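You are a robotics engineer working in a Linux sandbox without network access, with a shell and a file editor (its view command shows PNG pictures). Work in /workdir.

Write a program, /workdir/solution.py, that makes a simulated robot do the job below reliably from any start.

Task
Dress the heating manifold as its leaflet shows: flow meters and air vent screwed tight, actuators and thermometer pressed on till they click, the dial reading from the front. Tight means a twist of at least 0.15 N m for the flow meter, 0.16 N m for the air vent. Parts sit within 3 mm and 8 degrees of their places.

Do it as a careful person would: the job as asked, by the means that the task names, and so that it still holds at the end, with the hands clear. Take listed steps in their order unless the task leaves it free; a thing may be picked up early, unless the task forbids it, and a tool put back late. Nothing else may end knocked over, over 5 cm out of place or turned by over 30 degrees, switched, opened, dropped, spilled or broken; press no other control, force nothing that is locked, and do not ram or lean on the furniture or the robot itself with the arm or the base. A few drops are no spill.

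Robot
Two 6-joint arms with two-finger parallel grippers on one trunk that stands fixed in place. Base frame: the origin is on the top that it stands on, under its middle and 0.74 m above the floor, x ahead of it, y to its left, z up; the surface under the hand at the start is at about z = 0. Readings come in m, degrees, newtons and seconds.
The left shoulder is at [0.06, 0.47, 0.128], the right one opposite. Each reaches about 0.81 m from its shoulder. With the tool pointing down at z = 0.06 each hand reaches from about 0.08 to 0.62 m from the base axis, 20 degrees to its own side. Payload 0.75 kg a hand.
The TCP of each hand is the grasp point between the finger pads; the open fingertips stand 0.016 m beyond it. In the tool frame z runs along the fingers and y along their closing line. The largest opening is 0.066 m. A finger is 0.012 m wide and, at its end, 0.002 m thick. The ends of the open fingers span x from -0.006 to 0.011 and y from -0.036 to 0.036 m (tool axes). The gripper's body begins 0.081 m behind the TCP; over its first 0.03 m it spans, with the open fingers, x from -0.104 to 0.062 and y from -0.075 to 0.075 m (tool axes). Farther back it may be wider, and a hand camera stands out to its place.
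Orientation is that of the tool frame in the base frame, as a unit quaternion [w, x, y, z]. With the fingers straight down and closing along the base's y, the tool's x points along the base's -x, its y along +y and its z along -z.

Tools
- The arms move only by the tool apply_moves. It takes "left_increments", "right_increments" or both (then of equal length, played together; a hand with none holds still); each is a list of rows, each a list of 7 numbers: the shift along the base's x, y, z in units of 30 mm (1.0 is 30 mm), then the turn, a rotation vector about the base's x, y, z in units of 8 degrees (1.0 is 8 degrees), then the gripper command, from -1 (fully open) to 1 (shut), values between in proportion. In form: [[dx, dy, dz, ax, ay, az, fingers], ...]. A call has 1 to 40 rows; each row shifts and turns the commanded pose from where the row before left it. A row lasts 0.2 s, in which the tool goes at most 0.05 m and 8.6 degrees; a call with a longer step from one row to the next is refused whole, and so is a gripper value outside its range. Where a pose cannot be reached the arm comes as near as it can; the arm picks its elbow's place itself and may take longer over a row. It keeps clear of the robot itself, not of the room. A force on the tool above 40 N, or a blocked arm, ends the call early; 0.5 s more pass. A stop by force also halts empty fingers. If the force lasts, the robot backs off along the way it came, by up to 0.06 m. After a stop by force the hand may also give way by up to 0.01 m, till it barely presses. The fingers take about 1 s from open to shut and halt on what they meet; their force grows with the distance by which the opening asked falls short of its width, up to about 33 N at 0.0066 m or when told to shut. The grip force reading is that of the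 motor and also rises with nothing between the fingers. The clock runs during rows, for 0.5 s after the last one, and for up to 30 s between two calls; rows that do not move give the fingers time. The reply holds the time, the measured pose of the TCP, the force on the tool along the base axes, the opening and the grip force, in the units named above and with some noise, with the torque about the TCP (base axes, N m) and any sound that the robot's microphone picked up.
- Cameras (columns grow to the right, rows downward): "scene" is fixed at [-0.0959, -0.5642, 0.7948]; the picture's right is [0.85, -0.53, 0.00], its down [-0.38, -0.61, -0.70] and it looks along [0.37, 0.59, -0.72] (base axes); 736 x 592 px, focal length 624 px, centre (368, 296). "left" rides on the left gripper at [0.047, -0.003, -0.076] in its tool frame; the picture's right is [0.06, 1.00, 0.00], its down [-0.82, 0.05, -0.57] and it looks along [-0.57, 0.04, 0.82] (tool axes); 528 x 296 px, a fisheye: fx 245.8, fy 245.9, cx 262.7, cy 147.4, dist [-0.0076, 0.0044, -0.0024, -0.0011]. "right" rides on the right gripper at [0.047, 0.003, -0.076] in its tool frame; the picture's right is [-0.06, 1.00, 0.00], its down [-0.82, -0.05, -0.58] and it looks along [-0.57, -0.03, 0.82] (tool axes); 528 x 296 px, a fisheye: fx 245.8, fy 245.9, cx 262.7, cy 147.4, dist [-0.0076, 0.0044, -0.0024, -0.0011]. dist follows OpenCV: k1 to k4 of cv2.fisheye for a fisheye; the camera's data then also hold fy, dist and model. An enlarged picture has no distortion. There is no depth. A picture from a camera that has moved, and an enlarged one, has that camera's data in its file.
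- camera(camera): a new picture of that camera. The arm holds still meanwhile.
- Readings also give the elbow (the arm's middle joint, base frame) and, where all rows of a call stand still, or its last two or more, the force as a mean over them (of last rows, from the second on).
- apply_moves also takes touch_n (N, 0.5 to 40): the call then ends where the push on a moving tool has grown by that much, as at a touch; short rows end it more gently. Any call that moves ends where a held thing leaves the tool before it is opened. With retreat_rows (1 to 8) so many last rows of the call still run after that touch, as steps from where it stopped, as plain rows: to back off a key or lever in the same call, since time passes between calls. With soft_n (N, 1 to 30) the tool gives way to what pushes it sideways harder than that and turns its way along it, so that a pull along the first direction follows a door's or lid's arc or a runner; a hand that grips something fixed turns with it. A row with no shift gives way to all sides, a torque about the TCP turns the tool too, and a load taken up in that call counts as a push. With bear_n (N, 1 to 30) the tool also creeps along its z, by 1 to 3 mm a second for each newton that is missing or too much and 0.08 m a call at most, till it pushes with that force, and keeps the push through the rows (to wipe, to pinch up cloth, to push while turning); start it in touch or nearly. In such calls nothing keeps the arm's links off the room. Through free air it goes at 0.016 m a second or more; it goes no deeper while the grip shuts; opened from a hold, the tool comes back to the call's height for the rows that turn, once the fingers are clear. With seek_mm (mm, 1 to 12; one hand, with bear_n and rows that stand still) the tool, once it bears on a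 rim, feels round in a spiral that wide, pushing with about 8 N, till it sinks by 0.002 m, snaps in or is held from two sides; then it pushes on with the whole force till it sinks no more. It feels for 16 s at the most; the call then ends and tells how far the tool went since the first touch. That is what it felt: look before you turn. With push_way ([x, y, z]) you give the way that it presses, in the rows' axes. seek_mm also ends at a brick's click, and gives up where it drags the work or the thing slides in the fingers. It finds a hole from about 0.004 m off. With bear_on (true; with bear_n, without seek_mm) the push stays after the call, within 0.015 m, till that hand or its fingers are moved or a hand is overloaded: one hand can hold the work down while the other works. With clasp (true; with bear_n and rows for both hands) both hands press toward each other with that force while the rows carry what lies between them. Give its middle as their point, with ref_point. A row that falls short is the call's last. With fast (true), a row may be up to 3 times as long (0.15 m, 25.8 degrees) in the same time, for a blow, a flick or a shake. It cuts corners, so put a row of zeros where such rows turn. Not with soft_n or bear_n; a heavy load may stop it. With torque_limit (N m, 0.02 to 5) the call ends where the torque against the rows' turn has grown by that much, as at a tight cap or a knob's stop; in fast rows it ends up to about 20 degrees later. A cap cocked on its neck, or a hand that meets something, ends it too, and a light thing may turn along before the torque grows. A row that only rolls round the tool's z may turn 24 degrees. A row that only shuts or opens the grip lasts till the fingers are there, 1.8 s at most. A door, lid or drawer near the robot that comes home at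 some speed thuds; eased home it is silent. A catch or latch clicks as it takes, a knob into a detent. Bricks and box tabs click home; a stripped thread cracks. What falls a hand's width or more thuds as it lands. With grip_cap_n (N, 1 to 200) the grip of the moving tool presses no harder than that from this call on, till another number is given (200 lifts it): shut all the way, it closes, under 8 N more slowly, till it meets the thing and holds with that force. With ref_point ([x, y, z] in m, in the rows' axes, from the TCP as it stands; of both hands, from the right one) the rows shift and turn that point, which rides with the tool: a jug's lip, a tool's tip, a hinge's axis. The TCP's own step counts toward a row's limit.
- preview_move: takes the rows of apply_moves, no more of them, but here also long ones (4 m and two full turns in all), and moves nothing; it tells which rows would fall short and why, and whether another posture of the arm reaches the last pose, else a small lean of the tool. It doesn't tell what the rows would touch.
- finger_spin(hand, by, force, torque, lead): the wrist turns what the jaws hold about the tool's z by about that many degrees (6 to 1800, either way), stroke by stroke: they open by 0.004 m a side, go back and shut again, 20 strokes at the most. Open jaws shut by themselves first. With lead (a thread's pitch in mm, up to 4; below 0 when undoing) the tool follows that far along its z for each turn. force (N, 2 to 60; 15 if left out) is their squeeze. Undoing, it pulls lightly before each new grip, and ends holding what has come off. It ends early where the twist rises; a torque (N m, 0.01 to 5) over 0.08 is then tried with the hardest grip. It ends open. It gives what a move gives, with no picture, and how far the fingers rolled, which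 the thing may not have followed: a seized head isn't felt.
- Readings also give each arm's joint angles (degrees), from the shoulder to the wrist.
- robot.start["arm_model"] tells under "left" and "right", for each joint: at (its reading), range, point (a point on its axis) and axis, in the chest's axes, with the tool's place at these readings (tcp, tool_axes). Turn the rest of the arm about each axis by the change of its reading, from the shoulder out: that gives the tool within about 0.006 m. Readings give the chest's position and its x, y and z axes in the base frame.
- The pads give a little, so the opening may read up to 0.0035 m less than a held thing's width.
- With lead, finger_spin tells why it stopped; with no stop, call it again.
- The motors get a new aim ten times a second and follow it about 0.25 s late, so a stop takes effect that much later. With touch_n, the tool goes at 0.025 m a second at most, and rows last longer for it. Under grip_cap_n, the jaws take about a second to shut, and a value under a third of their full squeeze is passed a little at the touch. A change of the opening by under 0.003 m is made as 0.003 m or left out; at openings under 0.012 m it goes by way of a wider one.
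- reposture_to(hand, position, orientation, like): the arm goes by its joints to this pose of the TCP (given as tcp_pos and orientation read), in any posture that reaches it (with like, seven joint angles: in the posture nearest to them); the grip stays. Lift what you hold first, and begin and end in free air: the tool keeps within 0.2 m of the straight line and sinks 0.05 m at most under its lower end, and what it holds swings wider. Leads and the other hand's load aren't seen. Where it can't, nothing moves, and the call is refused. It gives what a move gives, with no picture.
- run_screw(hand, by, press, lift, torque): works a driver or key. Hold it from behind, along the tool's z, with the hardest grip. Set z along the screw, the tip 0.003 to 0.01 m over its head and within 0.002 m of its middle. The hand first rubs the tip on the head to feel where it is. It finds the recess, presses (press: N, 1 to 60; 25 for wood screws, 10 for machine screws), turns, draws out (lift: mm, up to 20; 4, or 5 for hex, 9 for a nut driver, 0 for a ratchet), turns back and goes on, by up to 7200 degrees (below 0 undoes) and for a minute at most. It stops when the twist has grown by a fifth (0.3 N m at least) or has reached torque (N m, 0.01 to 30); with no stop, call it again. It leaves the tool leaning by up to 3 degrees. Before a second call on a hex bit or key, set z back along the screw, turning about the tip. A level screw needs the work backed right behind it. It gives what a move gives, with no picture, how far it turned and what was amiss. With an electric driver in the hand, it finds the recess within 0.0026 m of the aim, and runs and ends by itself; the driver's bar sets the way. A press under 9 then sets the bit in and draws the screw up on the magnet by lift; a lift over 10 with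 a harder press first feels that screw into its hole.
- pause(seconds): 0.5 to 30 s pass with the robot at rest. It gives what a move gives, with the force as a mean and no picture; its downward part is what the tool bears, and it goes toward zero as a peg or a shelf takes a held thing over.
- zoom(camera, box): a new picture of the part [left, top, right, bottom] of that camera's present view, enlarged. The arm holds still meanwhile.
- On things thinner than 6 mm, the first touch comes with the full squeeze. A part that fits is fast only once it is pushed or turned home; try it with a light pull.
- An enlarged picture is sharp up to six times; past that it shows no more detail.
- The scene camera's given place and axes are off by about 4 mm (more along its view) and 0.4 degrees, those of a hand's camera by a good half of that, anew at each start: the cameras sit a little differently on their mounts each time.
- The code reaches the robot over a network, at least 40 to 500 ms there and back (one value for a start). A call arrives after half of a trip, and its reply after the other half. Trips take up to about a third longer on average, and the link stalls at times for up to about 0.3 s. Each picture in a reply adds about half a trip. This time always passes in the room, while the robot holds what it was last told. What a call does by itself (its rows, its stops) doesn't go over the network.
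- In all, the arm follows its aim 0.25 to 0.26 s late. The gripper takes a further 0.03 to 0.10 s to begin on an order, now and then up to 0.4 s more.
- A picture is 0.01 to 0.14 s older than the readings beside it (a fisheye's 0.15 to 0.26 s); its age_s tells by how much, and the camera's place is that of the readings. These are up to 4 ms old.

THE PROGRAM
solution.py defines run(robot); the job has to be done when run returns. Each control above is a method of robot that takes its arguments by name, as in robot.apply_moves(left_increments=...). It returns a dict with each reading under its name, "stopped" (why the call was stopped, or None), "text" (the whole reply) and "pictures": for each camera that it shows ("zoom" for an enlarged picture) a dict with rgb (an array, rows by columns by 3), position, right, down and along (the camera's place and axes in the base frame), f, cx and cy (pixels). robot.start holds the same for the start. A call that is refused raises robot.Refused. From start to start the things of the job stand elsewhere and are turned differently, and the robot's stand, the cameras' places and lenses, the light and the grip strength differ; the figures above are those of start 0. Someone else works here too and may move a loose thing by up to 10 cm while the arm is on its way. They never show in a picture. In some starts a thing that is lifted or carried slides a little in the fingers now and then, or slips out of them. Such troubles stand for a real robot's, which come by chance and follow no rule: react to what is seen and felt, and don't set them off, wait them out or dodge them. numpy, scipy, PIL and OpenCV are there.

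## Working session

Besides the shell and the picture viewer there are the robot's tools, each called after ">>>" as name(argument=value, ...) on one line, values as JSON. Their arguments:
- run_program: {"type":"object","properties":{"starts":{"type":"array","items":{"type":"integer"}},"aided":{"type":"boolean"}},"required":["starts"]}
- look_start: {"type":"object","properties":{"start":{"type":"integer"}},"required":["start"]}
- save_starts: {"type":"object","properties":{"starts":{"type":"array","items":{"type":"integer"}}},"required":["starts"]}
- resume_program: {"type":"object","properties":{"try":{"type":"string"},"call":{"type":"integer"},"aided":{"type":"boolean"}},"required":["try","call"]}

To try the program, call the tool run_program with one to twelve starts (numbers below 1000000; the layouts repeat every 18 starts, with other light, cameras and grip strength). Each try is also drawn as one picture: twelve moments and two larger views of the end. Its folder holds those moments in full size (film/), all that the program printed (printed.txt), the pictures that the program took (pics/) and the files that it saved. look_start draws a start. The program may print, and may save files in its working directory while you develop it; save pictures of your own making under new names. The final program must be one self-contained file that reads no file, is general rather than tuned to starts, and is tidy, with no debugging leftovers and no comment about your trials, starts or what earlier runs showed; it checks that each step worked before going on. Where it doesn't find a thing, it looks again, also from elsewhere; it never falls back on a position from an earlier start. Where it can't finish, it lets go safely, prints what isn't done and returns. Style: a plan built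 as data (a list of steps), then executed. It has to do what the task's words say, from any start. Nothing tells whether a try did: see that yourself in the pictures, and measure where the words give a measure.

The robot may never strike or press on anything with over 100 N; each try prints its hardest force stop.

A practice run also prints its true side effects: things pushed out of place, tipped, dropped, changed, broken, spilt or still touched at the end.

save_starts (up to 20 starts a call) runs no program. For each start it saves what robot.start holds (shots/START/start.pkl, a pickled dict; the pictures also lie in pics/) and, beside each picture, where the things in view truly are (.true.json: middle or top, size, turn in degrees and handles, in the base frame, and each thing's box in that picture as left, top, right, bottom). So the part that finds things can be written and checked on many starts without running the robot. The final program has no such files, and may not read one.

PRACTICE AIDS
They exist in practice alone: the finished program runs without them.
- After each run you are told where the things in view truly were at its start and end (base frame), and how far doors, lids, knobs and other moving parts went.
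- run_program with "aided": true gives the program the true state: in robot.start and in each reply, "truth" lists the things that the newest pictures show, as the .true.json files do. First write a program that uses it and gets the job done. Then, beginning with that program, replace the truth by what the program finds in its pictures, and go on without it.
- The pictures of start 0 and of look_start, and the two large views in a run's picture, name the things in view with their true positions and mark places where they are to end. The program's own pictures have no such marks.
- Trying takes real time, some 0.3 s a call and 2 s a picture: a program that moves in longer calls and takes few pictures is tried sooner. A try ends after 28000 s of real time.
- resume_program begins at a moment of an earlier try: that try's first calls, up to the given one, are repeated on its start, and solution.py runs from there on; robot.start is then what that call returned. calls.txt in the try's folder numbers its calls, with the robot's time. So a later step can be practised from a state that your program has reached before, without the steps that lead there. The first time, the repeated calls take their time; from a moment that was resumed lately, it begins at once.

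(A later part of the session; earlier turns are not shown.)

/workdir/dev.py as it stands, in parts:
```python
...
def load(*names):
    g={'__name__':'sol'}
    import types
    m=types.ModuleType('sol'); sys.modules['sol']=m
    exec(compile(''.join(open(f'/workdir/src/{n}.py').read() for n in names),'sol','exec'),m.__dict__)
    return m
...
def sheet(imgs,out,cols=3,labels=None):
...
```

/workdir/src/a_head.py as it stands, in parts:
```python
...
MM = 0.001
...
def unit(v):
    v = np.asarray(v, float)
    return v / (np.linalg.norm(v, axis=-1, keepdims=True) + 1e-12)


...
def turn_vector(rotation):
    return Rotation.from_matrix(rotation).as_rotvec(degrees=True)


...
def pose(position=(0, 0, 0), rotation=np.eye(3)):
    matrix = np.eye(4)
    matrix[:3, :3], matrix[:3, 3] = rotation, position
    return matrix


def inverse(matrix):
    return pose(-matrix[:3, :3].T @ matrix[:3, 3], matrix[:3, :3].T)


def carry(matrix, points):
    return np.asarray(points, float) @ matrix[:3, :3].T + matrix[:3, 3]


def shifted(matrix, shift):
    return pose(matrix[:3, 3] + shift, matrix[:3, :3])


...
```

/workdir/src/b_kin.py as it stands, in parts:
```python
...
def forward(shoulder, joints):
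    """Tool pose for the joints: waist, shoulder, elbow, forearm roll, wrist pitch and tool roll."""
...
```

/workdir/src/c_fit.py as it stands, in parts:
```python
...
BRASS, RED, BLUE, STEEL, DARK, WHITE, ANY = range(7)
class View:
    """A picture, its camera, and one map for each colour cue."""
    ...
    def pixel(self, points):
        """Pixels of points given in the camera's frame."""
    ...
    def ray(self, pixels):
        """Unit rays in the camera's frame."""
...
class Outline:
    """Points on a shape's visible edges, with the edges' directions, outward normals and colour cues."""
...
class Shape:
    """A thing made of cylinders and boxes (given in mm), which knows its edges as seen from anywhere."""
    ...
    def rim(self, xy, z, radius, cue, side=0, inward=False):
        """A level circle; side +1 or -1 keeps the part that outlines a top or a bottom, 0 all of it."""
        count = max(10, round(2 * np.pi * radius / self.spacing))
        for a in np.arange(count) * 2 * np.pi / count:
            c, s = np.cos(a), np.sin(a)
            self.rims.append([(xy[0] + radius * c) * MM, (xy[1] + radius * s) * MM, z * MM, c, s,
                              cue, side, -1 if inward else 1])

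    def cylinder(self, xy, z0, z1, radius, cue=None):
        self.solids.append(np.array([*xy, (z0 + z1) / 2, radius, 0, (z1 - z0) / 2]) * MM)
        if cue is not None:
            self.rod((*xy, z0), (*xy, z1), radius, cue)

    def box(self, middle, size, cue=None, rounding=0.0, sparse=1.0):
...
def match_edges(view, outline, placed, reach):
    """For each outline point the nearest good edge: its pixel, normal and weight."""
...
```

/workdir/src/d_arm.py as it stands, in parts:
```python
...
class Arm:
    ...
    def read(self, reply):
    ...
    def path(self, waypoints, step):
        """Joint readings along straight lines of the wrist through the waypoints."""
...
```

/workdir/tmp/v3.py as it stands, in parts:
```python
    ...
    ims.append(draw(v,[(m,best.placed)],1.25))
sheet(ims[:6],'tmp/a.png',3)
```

```bash
cd /workdir && cat > src/e_parts.py <<'E'
# ---------------------------------------------------------------- the kit (mm)

BOARD_TOP = 9 * MM
PORT_X, END_X, RED_Y, BLUE_Y = (-65, -5, 55), 118.1, 50, -45
BAR_TOP, BOSS_TOP, VALVE_TOP, POCKET_TOP = 78.7, 93, 95, 103


def manifold_shape():
    """Origin under the plate's middle, the ball valves toward -x, the red bar toward +y."""
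    shape = Shape(2.0)
    shape.box((0, 0, 4.7), (328.2, 168.2, 3), STEEL, 0.3, 2)
    for y, cue in ((RED_Y, RED), (BLUE_Y, BLUE)):
        shape.box((15, y, BAR_TOP - 16.7), (249.4, 33.4, 33.4), BRASS, 4.5, 2)
        shape.box((-136.9, y, BAR_TOP + 7.4), (42.8, 11.1, 8.2), cue, 2)
        shape.box((-134, y, BAR_TOP - 16), (48, 30, 30))
        shape.box((144, y, BAR_TOP - 16), (10, 28, 28))
    for x in (*PORT_X, END_X):
        shape.cylinder((x, RED_Y), BAR_TOP, BOSS_TOP, 12.3, ANY)
        shape.rim((x, RED_Y), BOSS_TOP - 0.3, 12.3, ANY)
        shape.rim((x, RED_Y), BOSS_TOP, 7.6, ANY)
    for x in PORT_X:
        shape.cylinder((x, BLUE_Y), BAR_TOP, BAR_TOP + 5, 16)
        shape.cylinder((x, BLUE_Y), BAR_TOP + 5, VALVE_TOP - 1, 13.3, ANY)
        shape.rim((x, BLUE_Y), VALVE_TOP - 1, 13.3, ANY, 1)
        shape.rim((x, BLUE_Y), VALVE_TOP, 12, ANY)
        shape.cylinder((x, BLUE_Y), VALVE_TOP, VALVE_TOP + 5.2, 1.9, STEEL)
        shape.rim((x, BLUE_Y), VALVE_TOP + 5.2, 1.9, STEEL, 1)
    shape.cylinder((END_X, BLUE_Y), BAR_TOP, POCKET_TOP, 8.8, ANY)
    shape.rim((END_X, BLUE_Y), POCKET_TOP - 0.4, 8.8, ANY)
    shape.rim((END_X, BLUE_Y), POCKET_TOP, 4.5, ANY)
    for x in (-103, 82):
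        shape.box((x, 2.5, 27), (10, 145, 42))
    return shape


E
python3 tmp/cal2.py runs/009_start12 runs/009_start9 | cut -c1-90
python3 - <<'E'
import sys; sys.path.insert(0,'/workdir')
from dev import *
ims=[]
for d in ('runs/009_start12','runs/009_start9'):
    ims+=[e['r']['pictures']['zoom']['rgb'] for e in pickle.load(open('/workdir/'+d+'/log.pkl','rb'))['log'] if e['call']=='zoom' and e['tag'][0]=='fing']
sheet([cv2.resize(i,None,fx=.75,fy=.75) for i in ims[:15]],'/workdir/tmp/b.png',5)
E
```

```text
_start12 left sup 0.88 1004 [-3.81  2.52  0.71] [-1.37  2.48 -0.01] mount [ 0.5  0.9  0.9 
_start12 left sup 0.84 811 [-3.32  4.51 -1.57] [-1.04  1.59  1.8 ] mount [ 0.3  0.9  1.2 -
_start12 left sup 0.86 1055 [-1.66  2.76 -0.65] [-1.6   2.6  -0.79] mount [ 0.6  1.1  0.7 
_start12 left sup 0.86 981 [ 0.18  4.78 -1.19] [-1.83  2.86 -0.02] mount [ 0.6  1.5  0.7 -
_start12 left sup 0.84 860 [ 1.42  5.25 -1.37] [-1.82  2.83 -0.09] mount [ 0.4  1.2  0.4 -
_start12 left sup 0.85 797 [ 1.08  5.15 -1.66] [-1.68  2.6  -0.01] mount [ 0.2  1.3  0.7 -
_start12 left sup 0.93 770 [-0.28  4.7   0.54] [-1.22  3.05  0.04] mount [-0.1  0.5  0.1 -
_start12 left sup 0.84 1041 [ 1.45  4.62 -2.63] [-2.31  2.45  0.14] mount [ 1.3  1.4  1.1 
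_start12 left sup 0.94 714 [-0.54  4.21  0.55] [-1.22  2.92 -0.49] mount [ 0.2 -0.  -0.5 -
_start12 left sup 0.86 725 [ 3.14  4.41 -3.3 ] [-2.34  2.47 -0.33] mount [ 2.1  1.4  0.6 -
_start12 left sup 0.84 710 [ 1.    5.34 -1.77] [-1.55  2.45  0.3 ] mount [ 0.5  1.1  1.  -
_start12 left sup 0.89 825 [-1.82  5.39 -2.05] [-0.37  2.94  0.42] mount [ 0.1  0.7  0.9 -
_start12 left sup 0.84 908 [1.17 4.23 0.34] [-2.49  1.72  0.9 ] mount [ 0.9  1.1  1.3 -0.1
_start12 right sup 0.84 994 [-7.72  1.55  0.29] [ 1.97  1.84 -0.61] mount [-1.5 -0.7 -0.2 
_start12 right sup 0.71 844 [-5.16  3.24 -1.59] [ 2.11  1.89 -1.34] mount [-1.3 -0.9 -0.4 
_start12 right sup 0.84 1084 [-5.36 -1.19 -0.47] [ 2.12  1.85 -0.08] mount [-1.  -0.7 -0.7
_start12 right sup 0.85 931 [-5.23 -1.38 -0.28] [ 2.2   1.88 -0.63] mount [-1.1 -0.8 -0.8 
_start12 right sup 0.89 837 [-4.65 -2.01  0.28] [ 2.19  1.94 -0.54] mount [-1.2 -0.4 -0.3 
_start12 right sup 0.85 775 [-4.84 -1.38 -0.21] [ 2.28  1.66 -0.56] mount [-0.9 -0.8  0.1 
_start12 right sup 0.71 1041 [-4.95 -4.17 -2.48] [ 2.45  1.41 -0.69] mount [-1.4 -1.7 -1.3
_start12 right sup 0.90 609 [-3.85  1.57  2.55] [ 1.87  2.25 -0.81] mount [-0.5  0.1 -0.  
_start12 right sup 0.87 657 [-1.31 -6.16 -2.25] [ 2.52  1.56 -0.3 ] mount [-0.6 -2.4 -1.4 
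_start12 right sup 0.91 694 [-0.46  1.53  4.14] [ 2.01  2.47 -0.49] mount [ 0.6  0.2  0.  
_start12 right sup 0.86 697 [-4.29 -0.19 -0.23] [ 2.24  1.73 -0.82] mount [-1.4 -0.8 -0.4 
_start12 right sup 0.75 899 [-6.08 -0.18 -0.62] [ 2.35  0.88 -1.22] mount [-1.5 -1.  -0.7 
_start12 right sup 0.88 814 [-4.9   0.62 -0.45] [ 1.61  2.33 -0.84] mount [-1.  -0.7 -0.  
9_start9 left sup 0.87 920 [-1.69 -4.55 -5.33] [ 0.38 -3.5  -0.05] mount [-1.3  0.9  0.4 -
9_start9 left sup 0.77 534 [-2.46 -3.75 -5.8 ] [-0.25 -3.07 -1.72] mount [-1.4  0.9  0.6 -
9_start9 left sup 0.88 932 [-3.46 -5.64 -5.09] [ 0.63 -3.5   0.73] mount [-1.3  0.7  0.6 -
9_start9 left sup 0.90 807 [-4.16 -4.51 -6.51] [ 0.61 -3.68  0.2 ] mount [-1.2  0.8  0.4 -
9_start9 left sup 0.91 741 [-4.6  -4.   -7.15] [ 0.39 -3.68  0.5 ] mount [-1.7  0.4  0.6 -
9_start9 left sup 0.93 769 [-4.05 -4.88 -6.95] [ 0.33 -3.63  0.4 ] mount [-1.1  0.7  0.2 -
9_start9 left sup 0.87 885 [-6.33 -5.08 -9.62] [-0.19 -3.69  0.22] mount [-0.6  0.   0.  -
9_start9 left sup 0.89 805 [-2.28 -4.48 -3.33] [ 1.14 -3.75  0.19] mount [-1.6  2.   1.   
9_start9 left sup 0.82 949 [-7.64 -7.25 -9.37] [-0.36 -3.53  1.08] mount [ 0.4 -0.1 -0.2 -
9_start9 left sup 0.84 845 [-2.77 -5.49 -2.34] [ 0.85 -3.76  1.09] mount [-0.6  2.5  1.4 -
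9_start9 left sup 0.91 541 [-3.77 -5.26 -6.33] [ 0.37 -3.46  0.04] mount [-1.1  1.2  0.7 -
9_start9 left sup 0.90 933 [-3.91 -5.85 -6.5 ] [-0.46 -3.41 -0.82] mount [-1.1  0.8  0.1 -
9_start9 left sup 0.89 813 [-2.07 -3.86 -4.77] [ 1.72 -3.21 -0.  ] mount [-1.8  1.2  0.9 -
9_start9 right sup 0.88 964 [ 2.87  0.95 -2.41] [-2.55 -2.19  1.76] mount [ 0.7 -0.7 -1.1 
9_start9 right sup 0.81 822 [ 3.89 -1.68 -6.41] [-2.08 -2.12  2.15] mount [ 0.6 -0.3 -1.1 
9_start9 right sup 0.89 988 [ 1.33  4.09 -1.38] [-2.44 -1.93  1.62] mount [ 0.6 -1.3 -1.  
9_start9 right sup 0.88 860 [ 0.28  2.82 -2.09] [-2.36 -1.82  2.15] mount [ 0.7 -1.3 -0.8 
9_start9 right sup 0.84 786 [ 0.18  1.45 -2.81] [-2.01 -1.73  2.23] mount [ 1.  -1.2 -1.  
9_start9 right sup 0.84 810 [-0.07  2.36 -3.81] [-2.35 -1.99  2.15] mount [ 0.7 -0.9 -1.  
9_start9 right sup 0.88 669 [1.   1.19 0.  ] [-2.27 -1.22  2.21] mount [ 1.9 -1.5 -0.9 -0.
9_start9 right sup 0.77 1027 [-0.22  4.07 -5.09] [-2.52 -2.29  2.18] mount [-0.3 -0.6 -0.3
9_start9 right sup 0.88 745 [ 2.19  1.57 -0.33] [-2.26 -1.    2.09] mount [ 2.8 -0.9 -0.7 
9_start9 right sup 0.89 857 [ 0.03  5.64 -7.46] [-2.66 -2.27  2.02] mount [ 0.1  0.6  0.3 
9_start9 right sup 0.84 676 [-0.5   2.32 -4.59] [-2.34 -2.16  2.17] mount [ 0.3 -0.9 -1.5 
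9_start9 right sup 0.90 812 [ 0.06  1.3  -1.89] [-2.59 -1.47  2.36] mount [ 1.2 -1.  -1.4 
9_start9 right sup 0.86 898 [ 2.27  1.8  -4.83] [-2.33 -2.76  2.23] mount [ 0.9 -0.8 -1.2 
```

View /workdir/tmp/b.png

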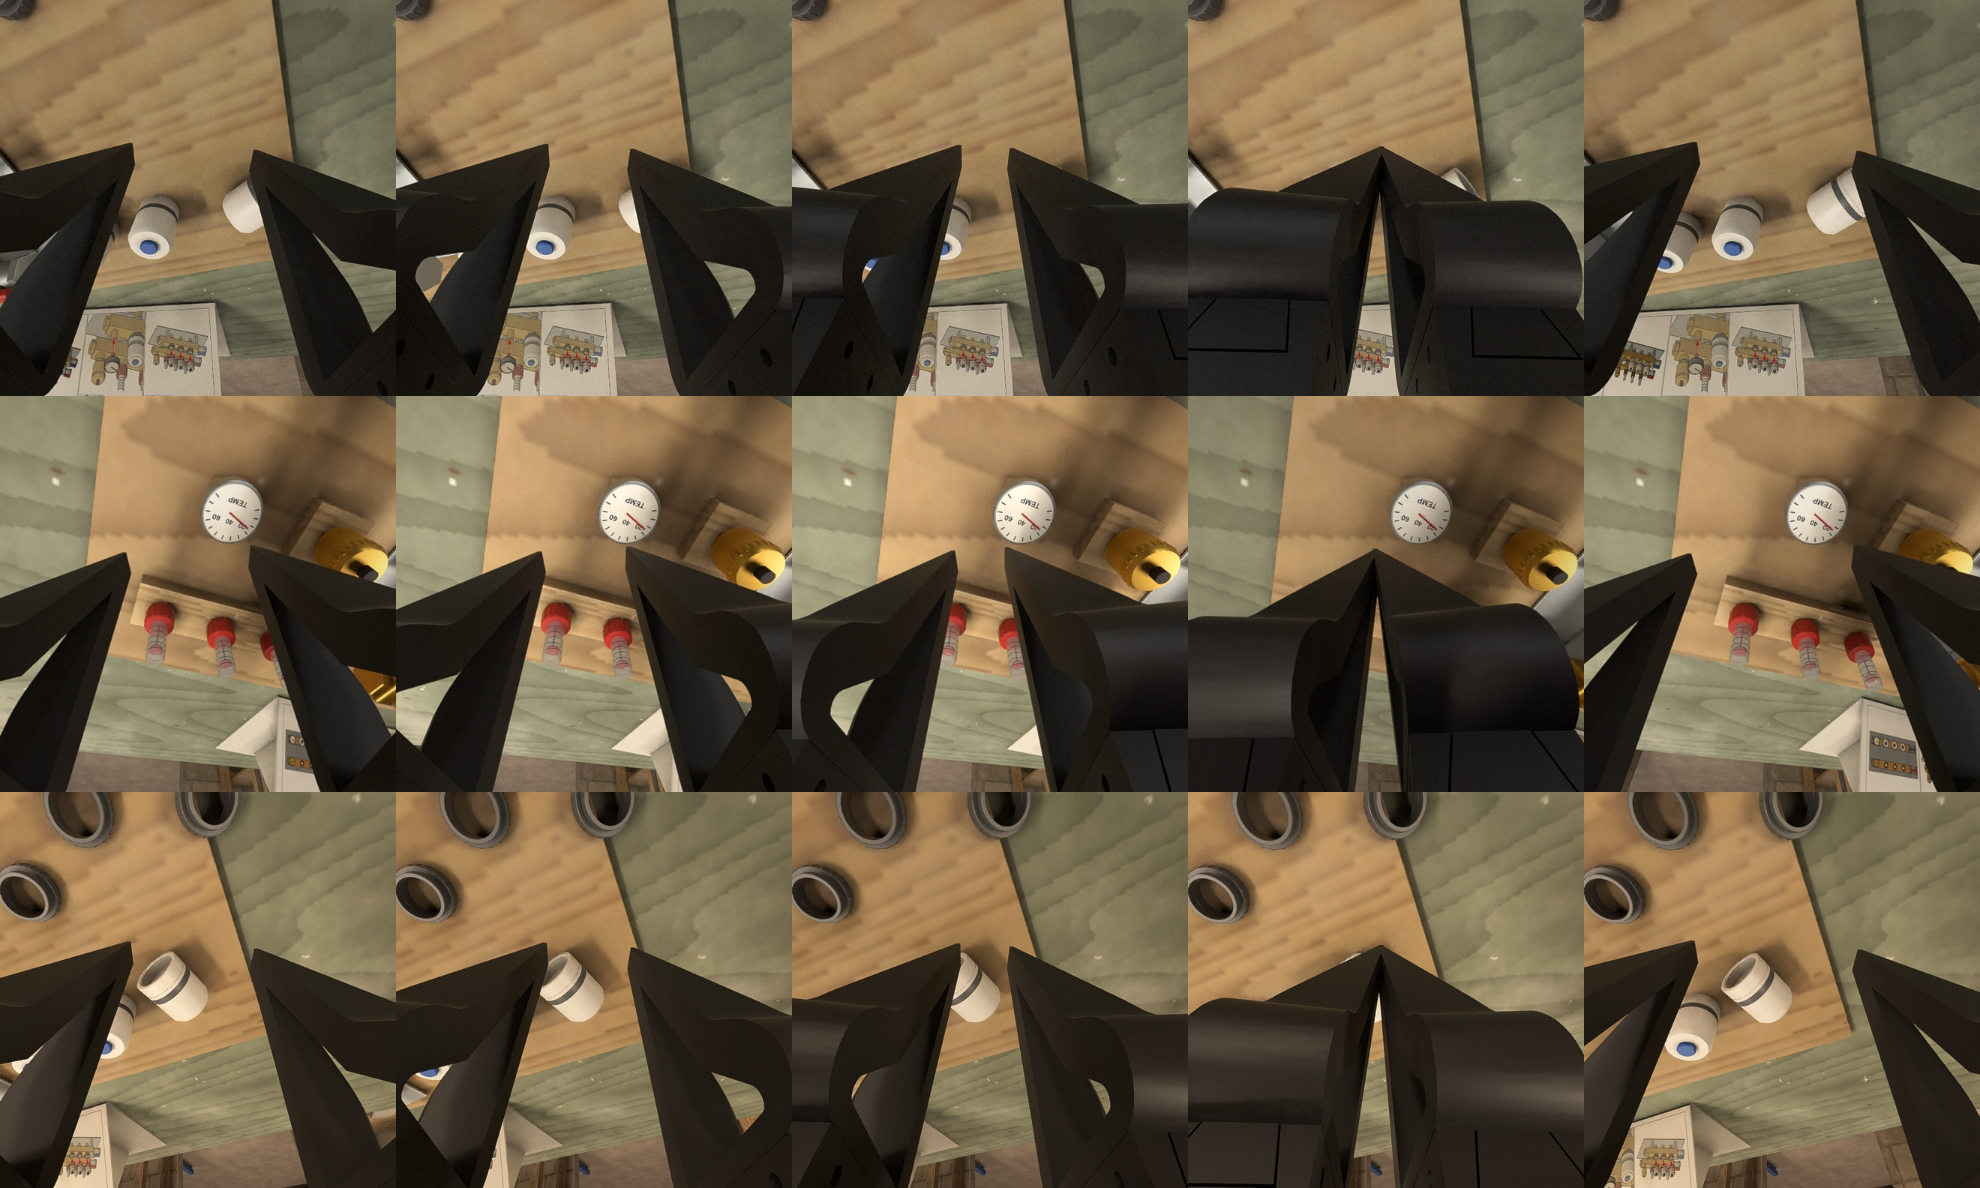

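```bash
cd /workdir && cat > tmp/cal4.py <<'E'
import sys; sys.path.insert(0,'/workdir')
from dev import *
from scipy.optimize import least_squares
S=load('a_head','b_kin','c_fit','d_arm','e_parts'); globals().update({k:v for k,v in S.__dict__.items() if not k.startswith('__')})
O=pickle.load(open('tmp/cal2.pkl','rb'))
def cam(o,x,mode):
    q=o['joints']; off=x[:6].copy()
    if mode>=1:
        s=lambda a:np.sin(np.radians(a))
        hand=s(q[1]+q[2]+q[4]); fore=s(q[1]+q[2]); up=s(q[1]+11.3)
        off[1]+=x[12]*(up*1+fore*.6+hand*.2-.8); off[2]+=x[13]*(fore+hand*.4-1); off[4]+=x[14]*hand
    if mode>=2: off+=x[15:21]*np.tanh(o['tau']/np.array([.15,1.5,1.3,.1,.25,.03]))
    return forward(o['sh'],q+off)@inverse(forward(o['sh'],q))@o['reading']@shifted(o['mount'],x[6:9]*MM)@pose(rotation=Rotation.from_rotvec(x[9:12],degrees=True).as_matrix())
SP=np.array([2,2,2,3,3,3,2,2,2,.3,.3,.3,1,1,1]+[.5]*6)
for d in ('runs/009_start12','runs/009_start9'):
  for h in ('left','right'):
    oo=[o for o in O if o['d']==d and o['h']==h and o['fit'][1]>0.76]
    for mode in (0,1,2):
        def res(x,raw=False):
            r=[]
            for o in oo:
                C=cam(o,x,mode); Ct=o['T']@inverse(o['fit'][0]); tc=pose((0,0,0.12))
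                r.append(np.r_[((C@tc)[:3,3]-(Ct@tc)[:3,3])*1000,turn_vector(C[:3,:3]@Ct[:3,:3].T)])
            r=np.array(r)
            return r if raw else np.r_[(r/[.7,.7,.7,.15,.15,.15]).ravel(),x/SP]
        f=least_squares(res,np.zeros(21)); r=res(f.x,True)
        print(d[-7:],h,mode,'rms',r.std(0),'x',f.x[:[12,15,21][mode]].round(1))
E
python3 tmp/cal4.py
```

```text
start12 left 0 rms [0.54 0.49 1.14 0.1  0.15 0.09] x [ 1.1 -0.1  0.6 -3.4 -0.5  1.2  1.7  1.9 -1.6 -0.2  0.1  0.1]
start12 left 1 rms [0.56 0.56 0.73 0.13 0.15 0.09] x [ 1.1 -0.3  0.8 -3.5 -0.6  1.2  1.5  1.9 -1.3 -0.1  0.1  0.1  0.2 -1.   0.5]
start12 left 2 rms [0.56 0.53 0.71 0.13 0.15 0.08] x [ 1.1 -0.3  0.8 -3.4 -0.6  1.2  1.4  1.9 -1.3 -0.1  0.1  0.1  0.2 -1.1  0.5 -0.   0.  -0.  -0.   0.   0. ]
start12 right 0 rms [0.42 0.4  0.99 0.1  0.1  0.09] x [-0.9 -0.6  0.4  2.7 -0.6 -0.2  3.6  3.   2.2  0.   0.1 -0. ]
start12 right 1 rms [0.44 0.37 0.66 0.15 0.09 0.09] x [-0.9 -0.8  0.6  2.7 -0.8 -0.2  3.4  3.   1.9  0.1  0.1 -0.   0.2 -0.5 -0.1]
start12 right 2 rms [0.44 0.4  0.62 0.15 0.09 0.08] x [-0.9 -0.8  0.6  2.7 -0.8 -0.2  3.3  3.   1.8  0.1  0.1 -0.   0.2 -0.5 -0.1  0.  -0.  -0.   0.  -0.   0. ]
_start9 left 0 rms [1.38 0.83 0.7  0.18 0.22 0.07] x [-1.6  0.2  0.3  3.6 -1.7 -1.6  0.8 -1.4  2.7  0.1  0.1  0.1]
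_start9 left 1 rms [1.37 0.83 0.72 0.18 0.2  0.07] x [-1.6  0.1  0.4  3.6 -1.7 -1.6  0.7 -1.4  2.5  0.1  0.1  0.1  0.1  0.3 -0.4]
_start9 left 2 rms [1.23 0.71 0.71 0.2  0.21 0.09] x [-1.6  0.1  0.4  3.6 -1.8 -1.7  0.8 -1.3  2.2  0.2  0.1  0.1  0.   0.3 -0.4  0.  -0.  -0.   0.1 -0.1 -0.1]
_start9 right 0 rms [0.73 0.72 1.82 0.22 0.15 0.08] x [ 0.7  0.8 -0.3 -2.4  0.8 -1.2  0.7  3.7  0.1 -0.3 -0.1 -0.2]
_start9 right 1 rms [0.82 0.68 1.25 0.24 0.14 0.07] x [ 0.7  0.9 -0.6 -2.4  1.  -1.2  0.9  3.8  0.  -0.4 -0.1 -0.2 -0.2  2.3 -1.1]
_start9 right 2 rms [0.8  0.71 1.2  0.22 0.14 0.08] x [ 0.7  0.9 -0.7 -2.4  1.1 -1.2  1.   3.8  0.4 -0.3 -0.1 -0.2 -0.2  2.4 -1.1 -0.   0.  -0.1 -0.1 -0.   0.1]
```

```bash
cd /workdir && cat > tmp/fing.py <<'E'
exec(open('tmp/cal4.py').read().split("for d in ('runs")[0])
F=[]
for d in ('runs/009_start12','runs/009_start9'):
  L=pickle.load(open(d+'/log.pkl','rb'))
  for h in ('left','right'):
    oo=[o for o in O if o['d']==d and o['h']==h and o['fit'][1]>0.76]
    def res(x):
        r=[]
        for o in oo:
            C=cam(o,x,0); C[:3,3]+=x[12:15]*MM; Ct=o['T']@inverse(o['fit'][0]); tc=pose((0,0,0.12))
            r.append(np.r_[((C@tc)[:3,3]-(Ct@tc)[:3,3])*1000,turn_vector(C[:3,:3]@Ct[:3,:3].T)])
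        return np.r_[(np.array(r)/[.7,.7,.7,.15,.15,.15]).ravel(),x/SP[:15]]
    x=least_squares(res,np.zeros(15)).x; o=oo[0]
    mount=shifted(o['mount'],x[6:9]*MM)@pose(rotation=Rotation.from_rotvec(x[9:12],degrees=True).as_matrix()); print(mount[:3,3]*1000,x[12:15])
    for e in L['log']:
        if e['call']=='zoom' and e['tag']==('fing',h):
            v=View(e['r']['pictures']['zoom']); F.append(dict(v=v,w=e['state'][h][3]*1000,mount=mount,key=(d,h)))
keys=sorted({f['key'] for f in F})
def onplane(f,px,z):
    r=f['mount'][:3,:3]@f['v'].ray(px); p=f['mount'][:3,3]*1000; return p+r*(z-p[2])/r[2]
f=F[0]; k=1/.75
print([onplane(f,np.array(p)*k,z) for p,z in (((132,143),16),((134,165),16),((82,152),0),((75,330),-40),((254,150),16),((250,168),16))])
def outline(P,w):
    pts=[];al=[];out=[]
    for s in (1,-1):
        Q=(P+[0,w/2,0])*[1,s,1]; mid=np.array([0,s*(w/2+8),-15])
        for a,b,n in ((0,1,14),(1,2,5),(2,3,24)):
            for t in np.linspace(0.08,0.92,n):
                p=Q[a]+t*(Q[b]-Q[a]); pts.append(p*MM); al.append(unit(Q[b]-Q[a])); out.append(unit(p-mid))
    return Outline(np.array(pts),np.array(al),np.array(out),np.full(len(pts),DARK))
P=np.array([[9,12,-4],[4,1.5,16],[-5,0,16],[-10,2,-30.]])
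dm=np.zeros((4,3))
def placed(f,dm): return inverse(shifted(f['mount'],dm[keys.index(f['key'])]*MM))
for reach in (12,8,5,3,2,1.5,1.5):
    Mt=[match_edges(f['v'],outline(P,f['w']),placed(f,dm),reach) for f in F if f['w']>10]
    def res(x):
        Q=x[:12].reshape(4,3); d=x[12:].reshape(4,3)
        r=[np.sqrt(w)*np.sum((f['v'].pixel(carry(placed(f,d),outline(Q,f['w']).points))-fo)*n,1) for f,(fo,n,w) in zip([f for f in F if f['w']>10],Mt)]
        return np.r_[np.concatenate(r),d.ravel()/0.3,(Q[0,2]+4)*10,(Q[3,2]+30)*10]
    s=least_squares(res,np.r_[P.ravel(),dm.ravel()],loss='cauchy',f_scale=reach/2); P=s.x[:12].reshape(4,3); dm=s.x[12:].reshape(4,3)
print(P,'\n',dm,np.median(np.abs(s.fun)))
ims=[]
for f in (F[0],F[2],F[6],F[19]):
    im=cv2.resize(cv2.convertScaleAbs(f['v'].rgb,alpha=1.6),None,fx=1.6,fy=1.6)
    for p in f['v'].pixel(carry(placed(f,dm),outline(P,f['w']).points)): cv2.circle(im,tuple(((p+.5)*1.6).astype(int)),1,(0,255,0),-1)
    ims.append(im[230:])
sheet(ims,'tmp/a.png',2)
pickle.dump([(f['v'].rgb,f['v'].f,f['v'].centre,f['w'],placed(f,dm)) for f in F],open('tmp/F.pkl','wb'))
E
python3 tmp/fing.py
```

```text
[ 48.18  -1.98 -77.1 ] [-1.96  1.71  0.32]
[ 48.74   5.66 -73.78] [-0.93 -2.05 -0.04]
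[ 49.08  -3.16 -73.57] [-4.56 -1.95 -0.52]
[ 48.62   5.77 -76.32] [3.69 2.18 0.52]
[array([  8.03, -25.41,  16.  ]), array([ -2.14, -25.47,  16.  ]), array([ 10.54, -39.11,   0.  ]), array([-31.33, -34.82, -40.  ]), array([ 7.97, 25.43, 16.  ]), array([-0.59, 25.4 , 16.  ])]
[[ 11.88  11.3   -4.  ]
 [  8.72   0.13  15.9 ]
 [ -1.37  -0.15  14.96]
 [-17.86   4.51 -30.  ]] 
 [[-0.12  0.    0.21]
 [-0.05  0.07  0.69]
 [ 0.03  1.37 -0.19]
 [ 0.24  0.59 -0.07]] 0.10636173117263129
```

View /workdir/tmp/a.png

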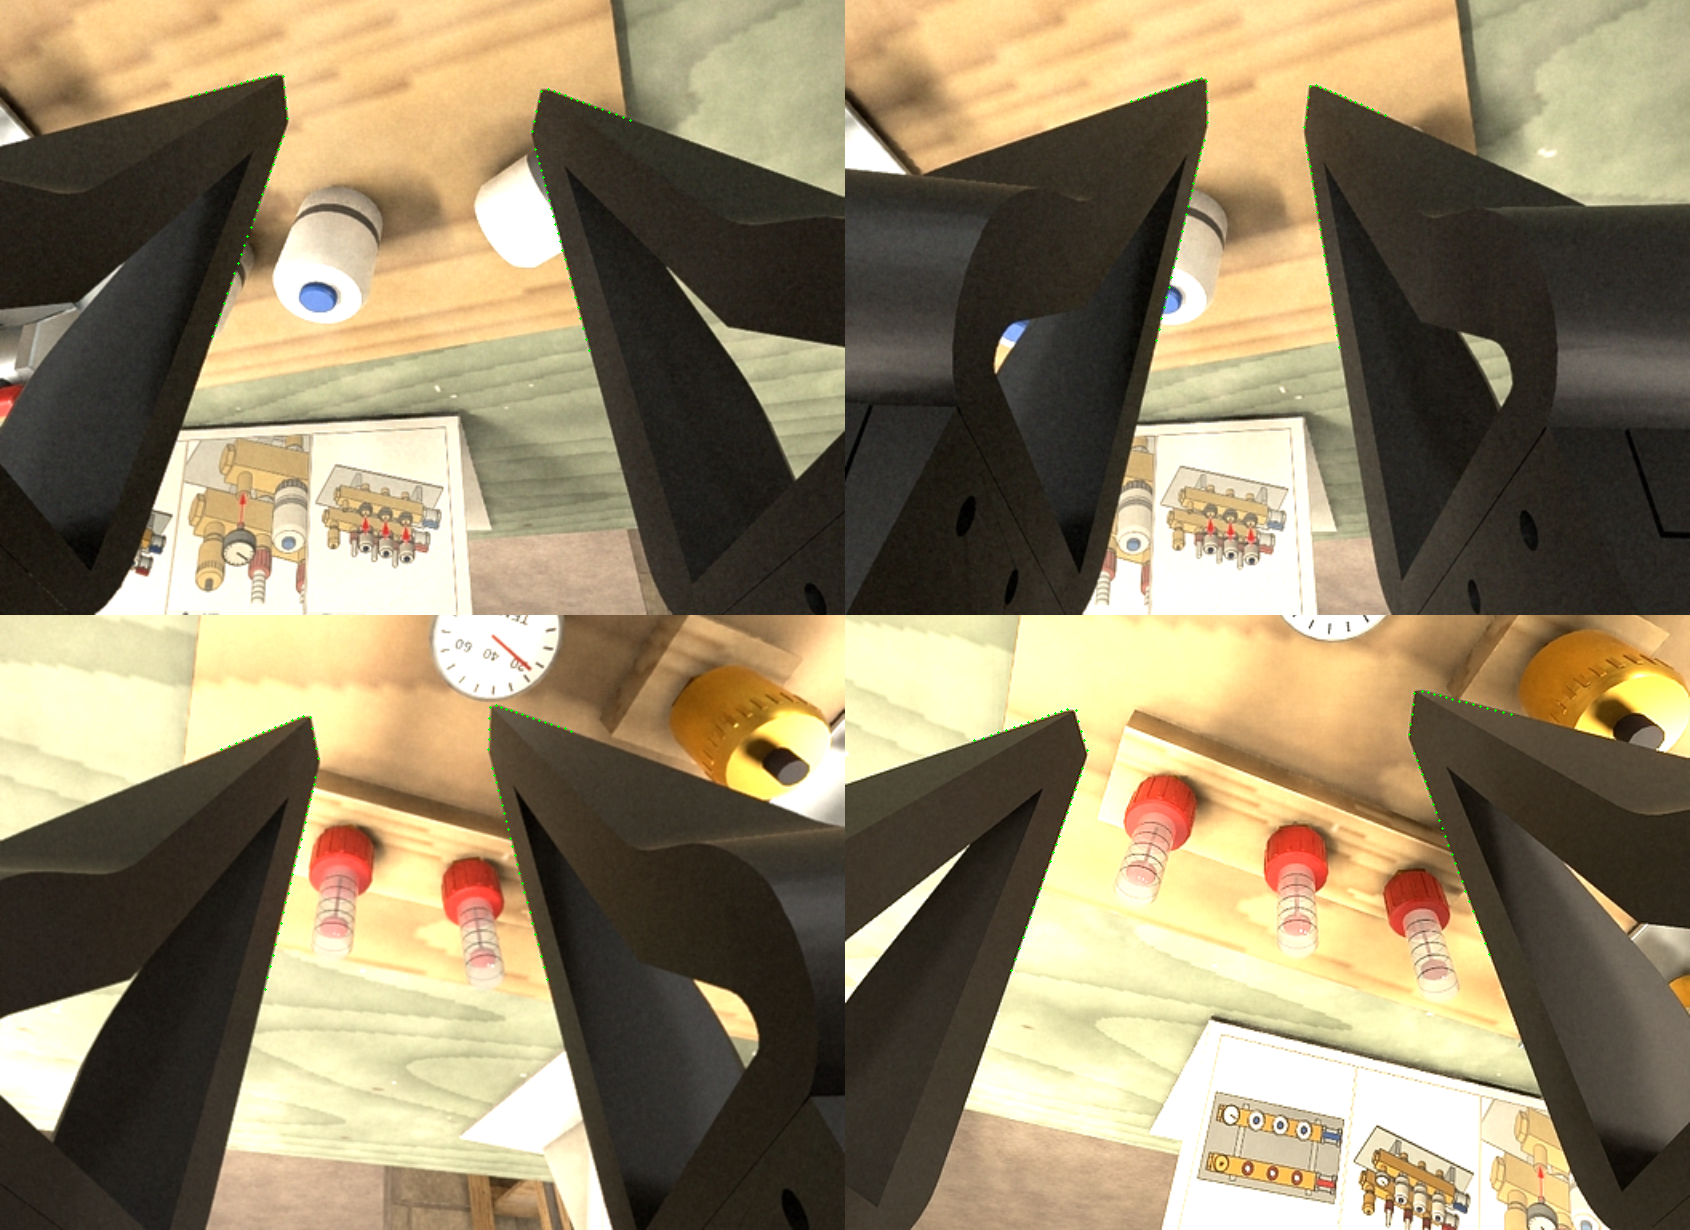

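```bash
cd /workdir && cat > tmp/fing2.py <<'E'
import sys; sys.path.insert(0,'/workdir')
from dev import *
S=load('a_head','b_kin','c_fit','d_arm','e_parts'); globals().update({k:v for k,v in S.__dict__.items() if not k.startswith('__')})
F=pickle.load(open('tmp/F.pkl','rb'))
rgb,f,c,w,pl=F[3]; print(f,c,w)
def back(px,depth): return carry(inverse(pl),np.r_[(np.array(px)-c)/f,1]*depth)*1000
for px in ((189,263),(130,252),(40,250),(0,258),(330,268),(440,270)): print(px,back(px,f*.010/67))
BLADE=np.array([(8.7,0.1,15.9),(-1.4,-0.15,15),(-28,7.3,-57),(-10,10,-85),(20,65,-80),(19.5,38,-52)])
CARRIAGE=np.array([(19.5,8,-27.5),(21,16,-27.5),(21,36,-27.5),(19,46,-30),(5,62,-55),(-5,12,-60)])
def mask(v,pl,w):
    m=np.zeros((v.height,v.width),np.uint8)
    for s in (1,-1):
        for P in (BLADE,CARRIAGE):
            Q=(P+[0,w/2,0])*[1,s,1]*MM; Q=np.concatenate([np.linspace(a,b,12) for a,b in zip(Q,np.roll(Q,-1,0))])
            cv2.fillPoly(m,[np.clip(v.pixel(carry(pl,Q)),-3000,3000).astype(np.int32)],1)
    return m
ims=[]
for i in (0,1,2,3,4,6,8,19):
    rgb,f,c,w,pl=F[i]; v=View(dict(rgb=rgb,f=f,cx=c[0]+.5,cy=c[1]+.5,right=[1,0,0],down=[0,1,0],along=[0,0,1],position=[0,0,0]))
    im=cv2.convertScaleAbs(rgb,alpha=1.3); im[mask(v,pl,w)>0,2]=160; ims.append(im)
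st=pickle.load(open('shots/12/start.pkl','rb'))
for h,i in (('left',0),('right',5)):
    v=View(st['pictures'][h]); im=v.rgb.copy(); im[mask(v,F[i][4],66)>0,2]=160; ims.append(im)
sheet(ims,'tmp/a.png',4)
E
python3 tmp/fing2.py
```

```text
318.1 [260.1 261.9] 0.0
(189, 263) [ 19.98 -10.83 -38.16]
(130, 252) [ 20.79 -19.7  -37.2 ]
(40, 250) [ 20.21 -33.12 -37.  ]
(0, 258) [ 18.88 -39.02 -37.68]
(330, 268) [ 20.65  10.21 -38.63]
(440, 270) [ 21.4   26.61 -38.83]
```

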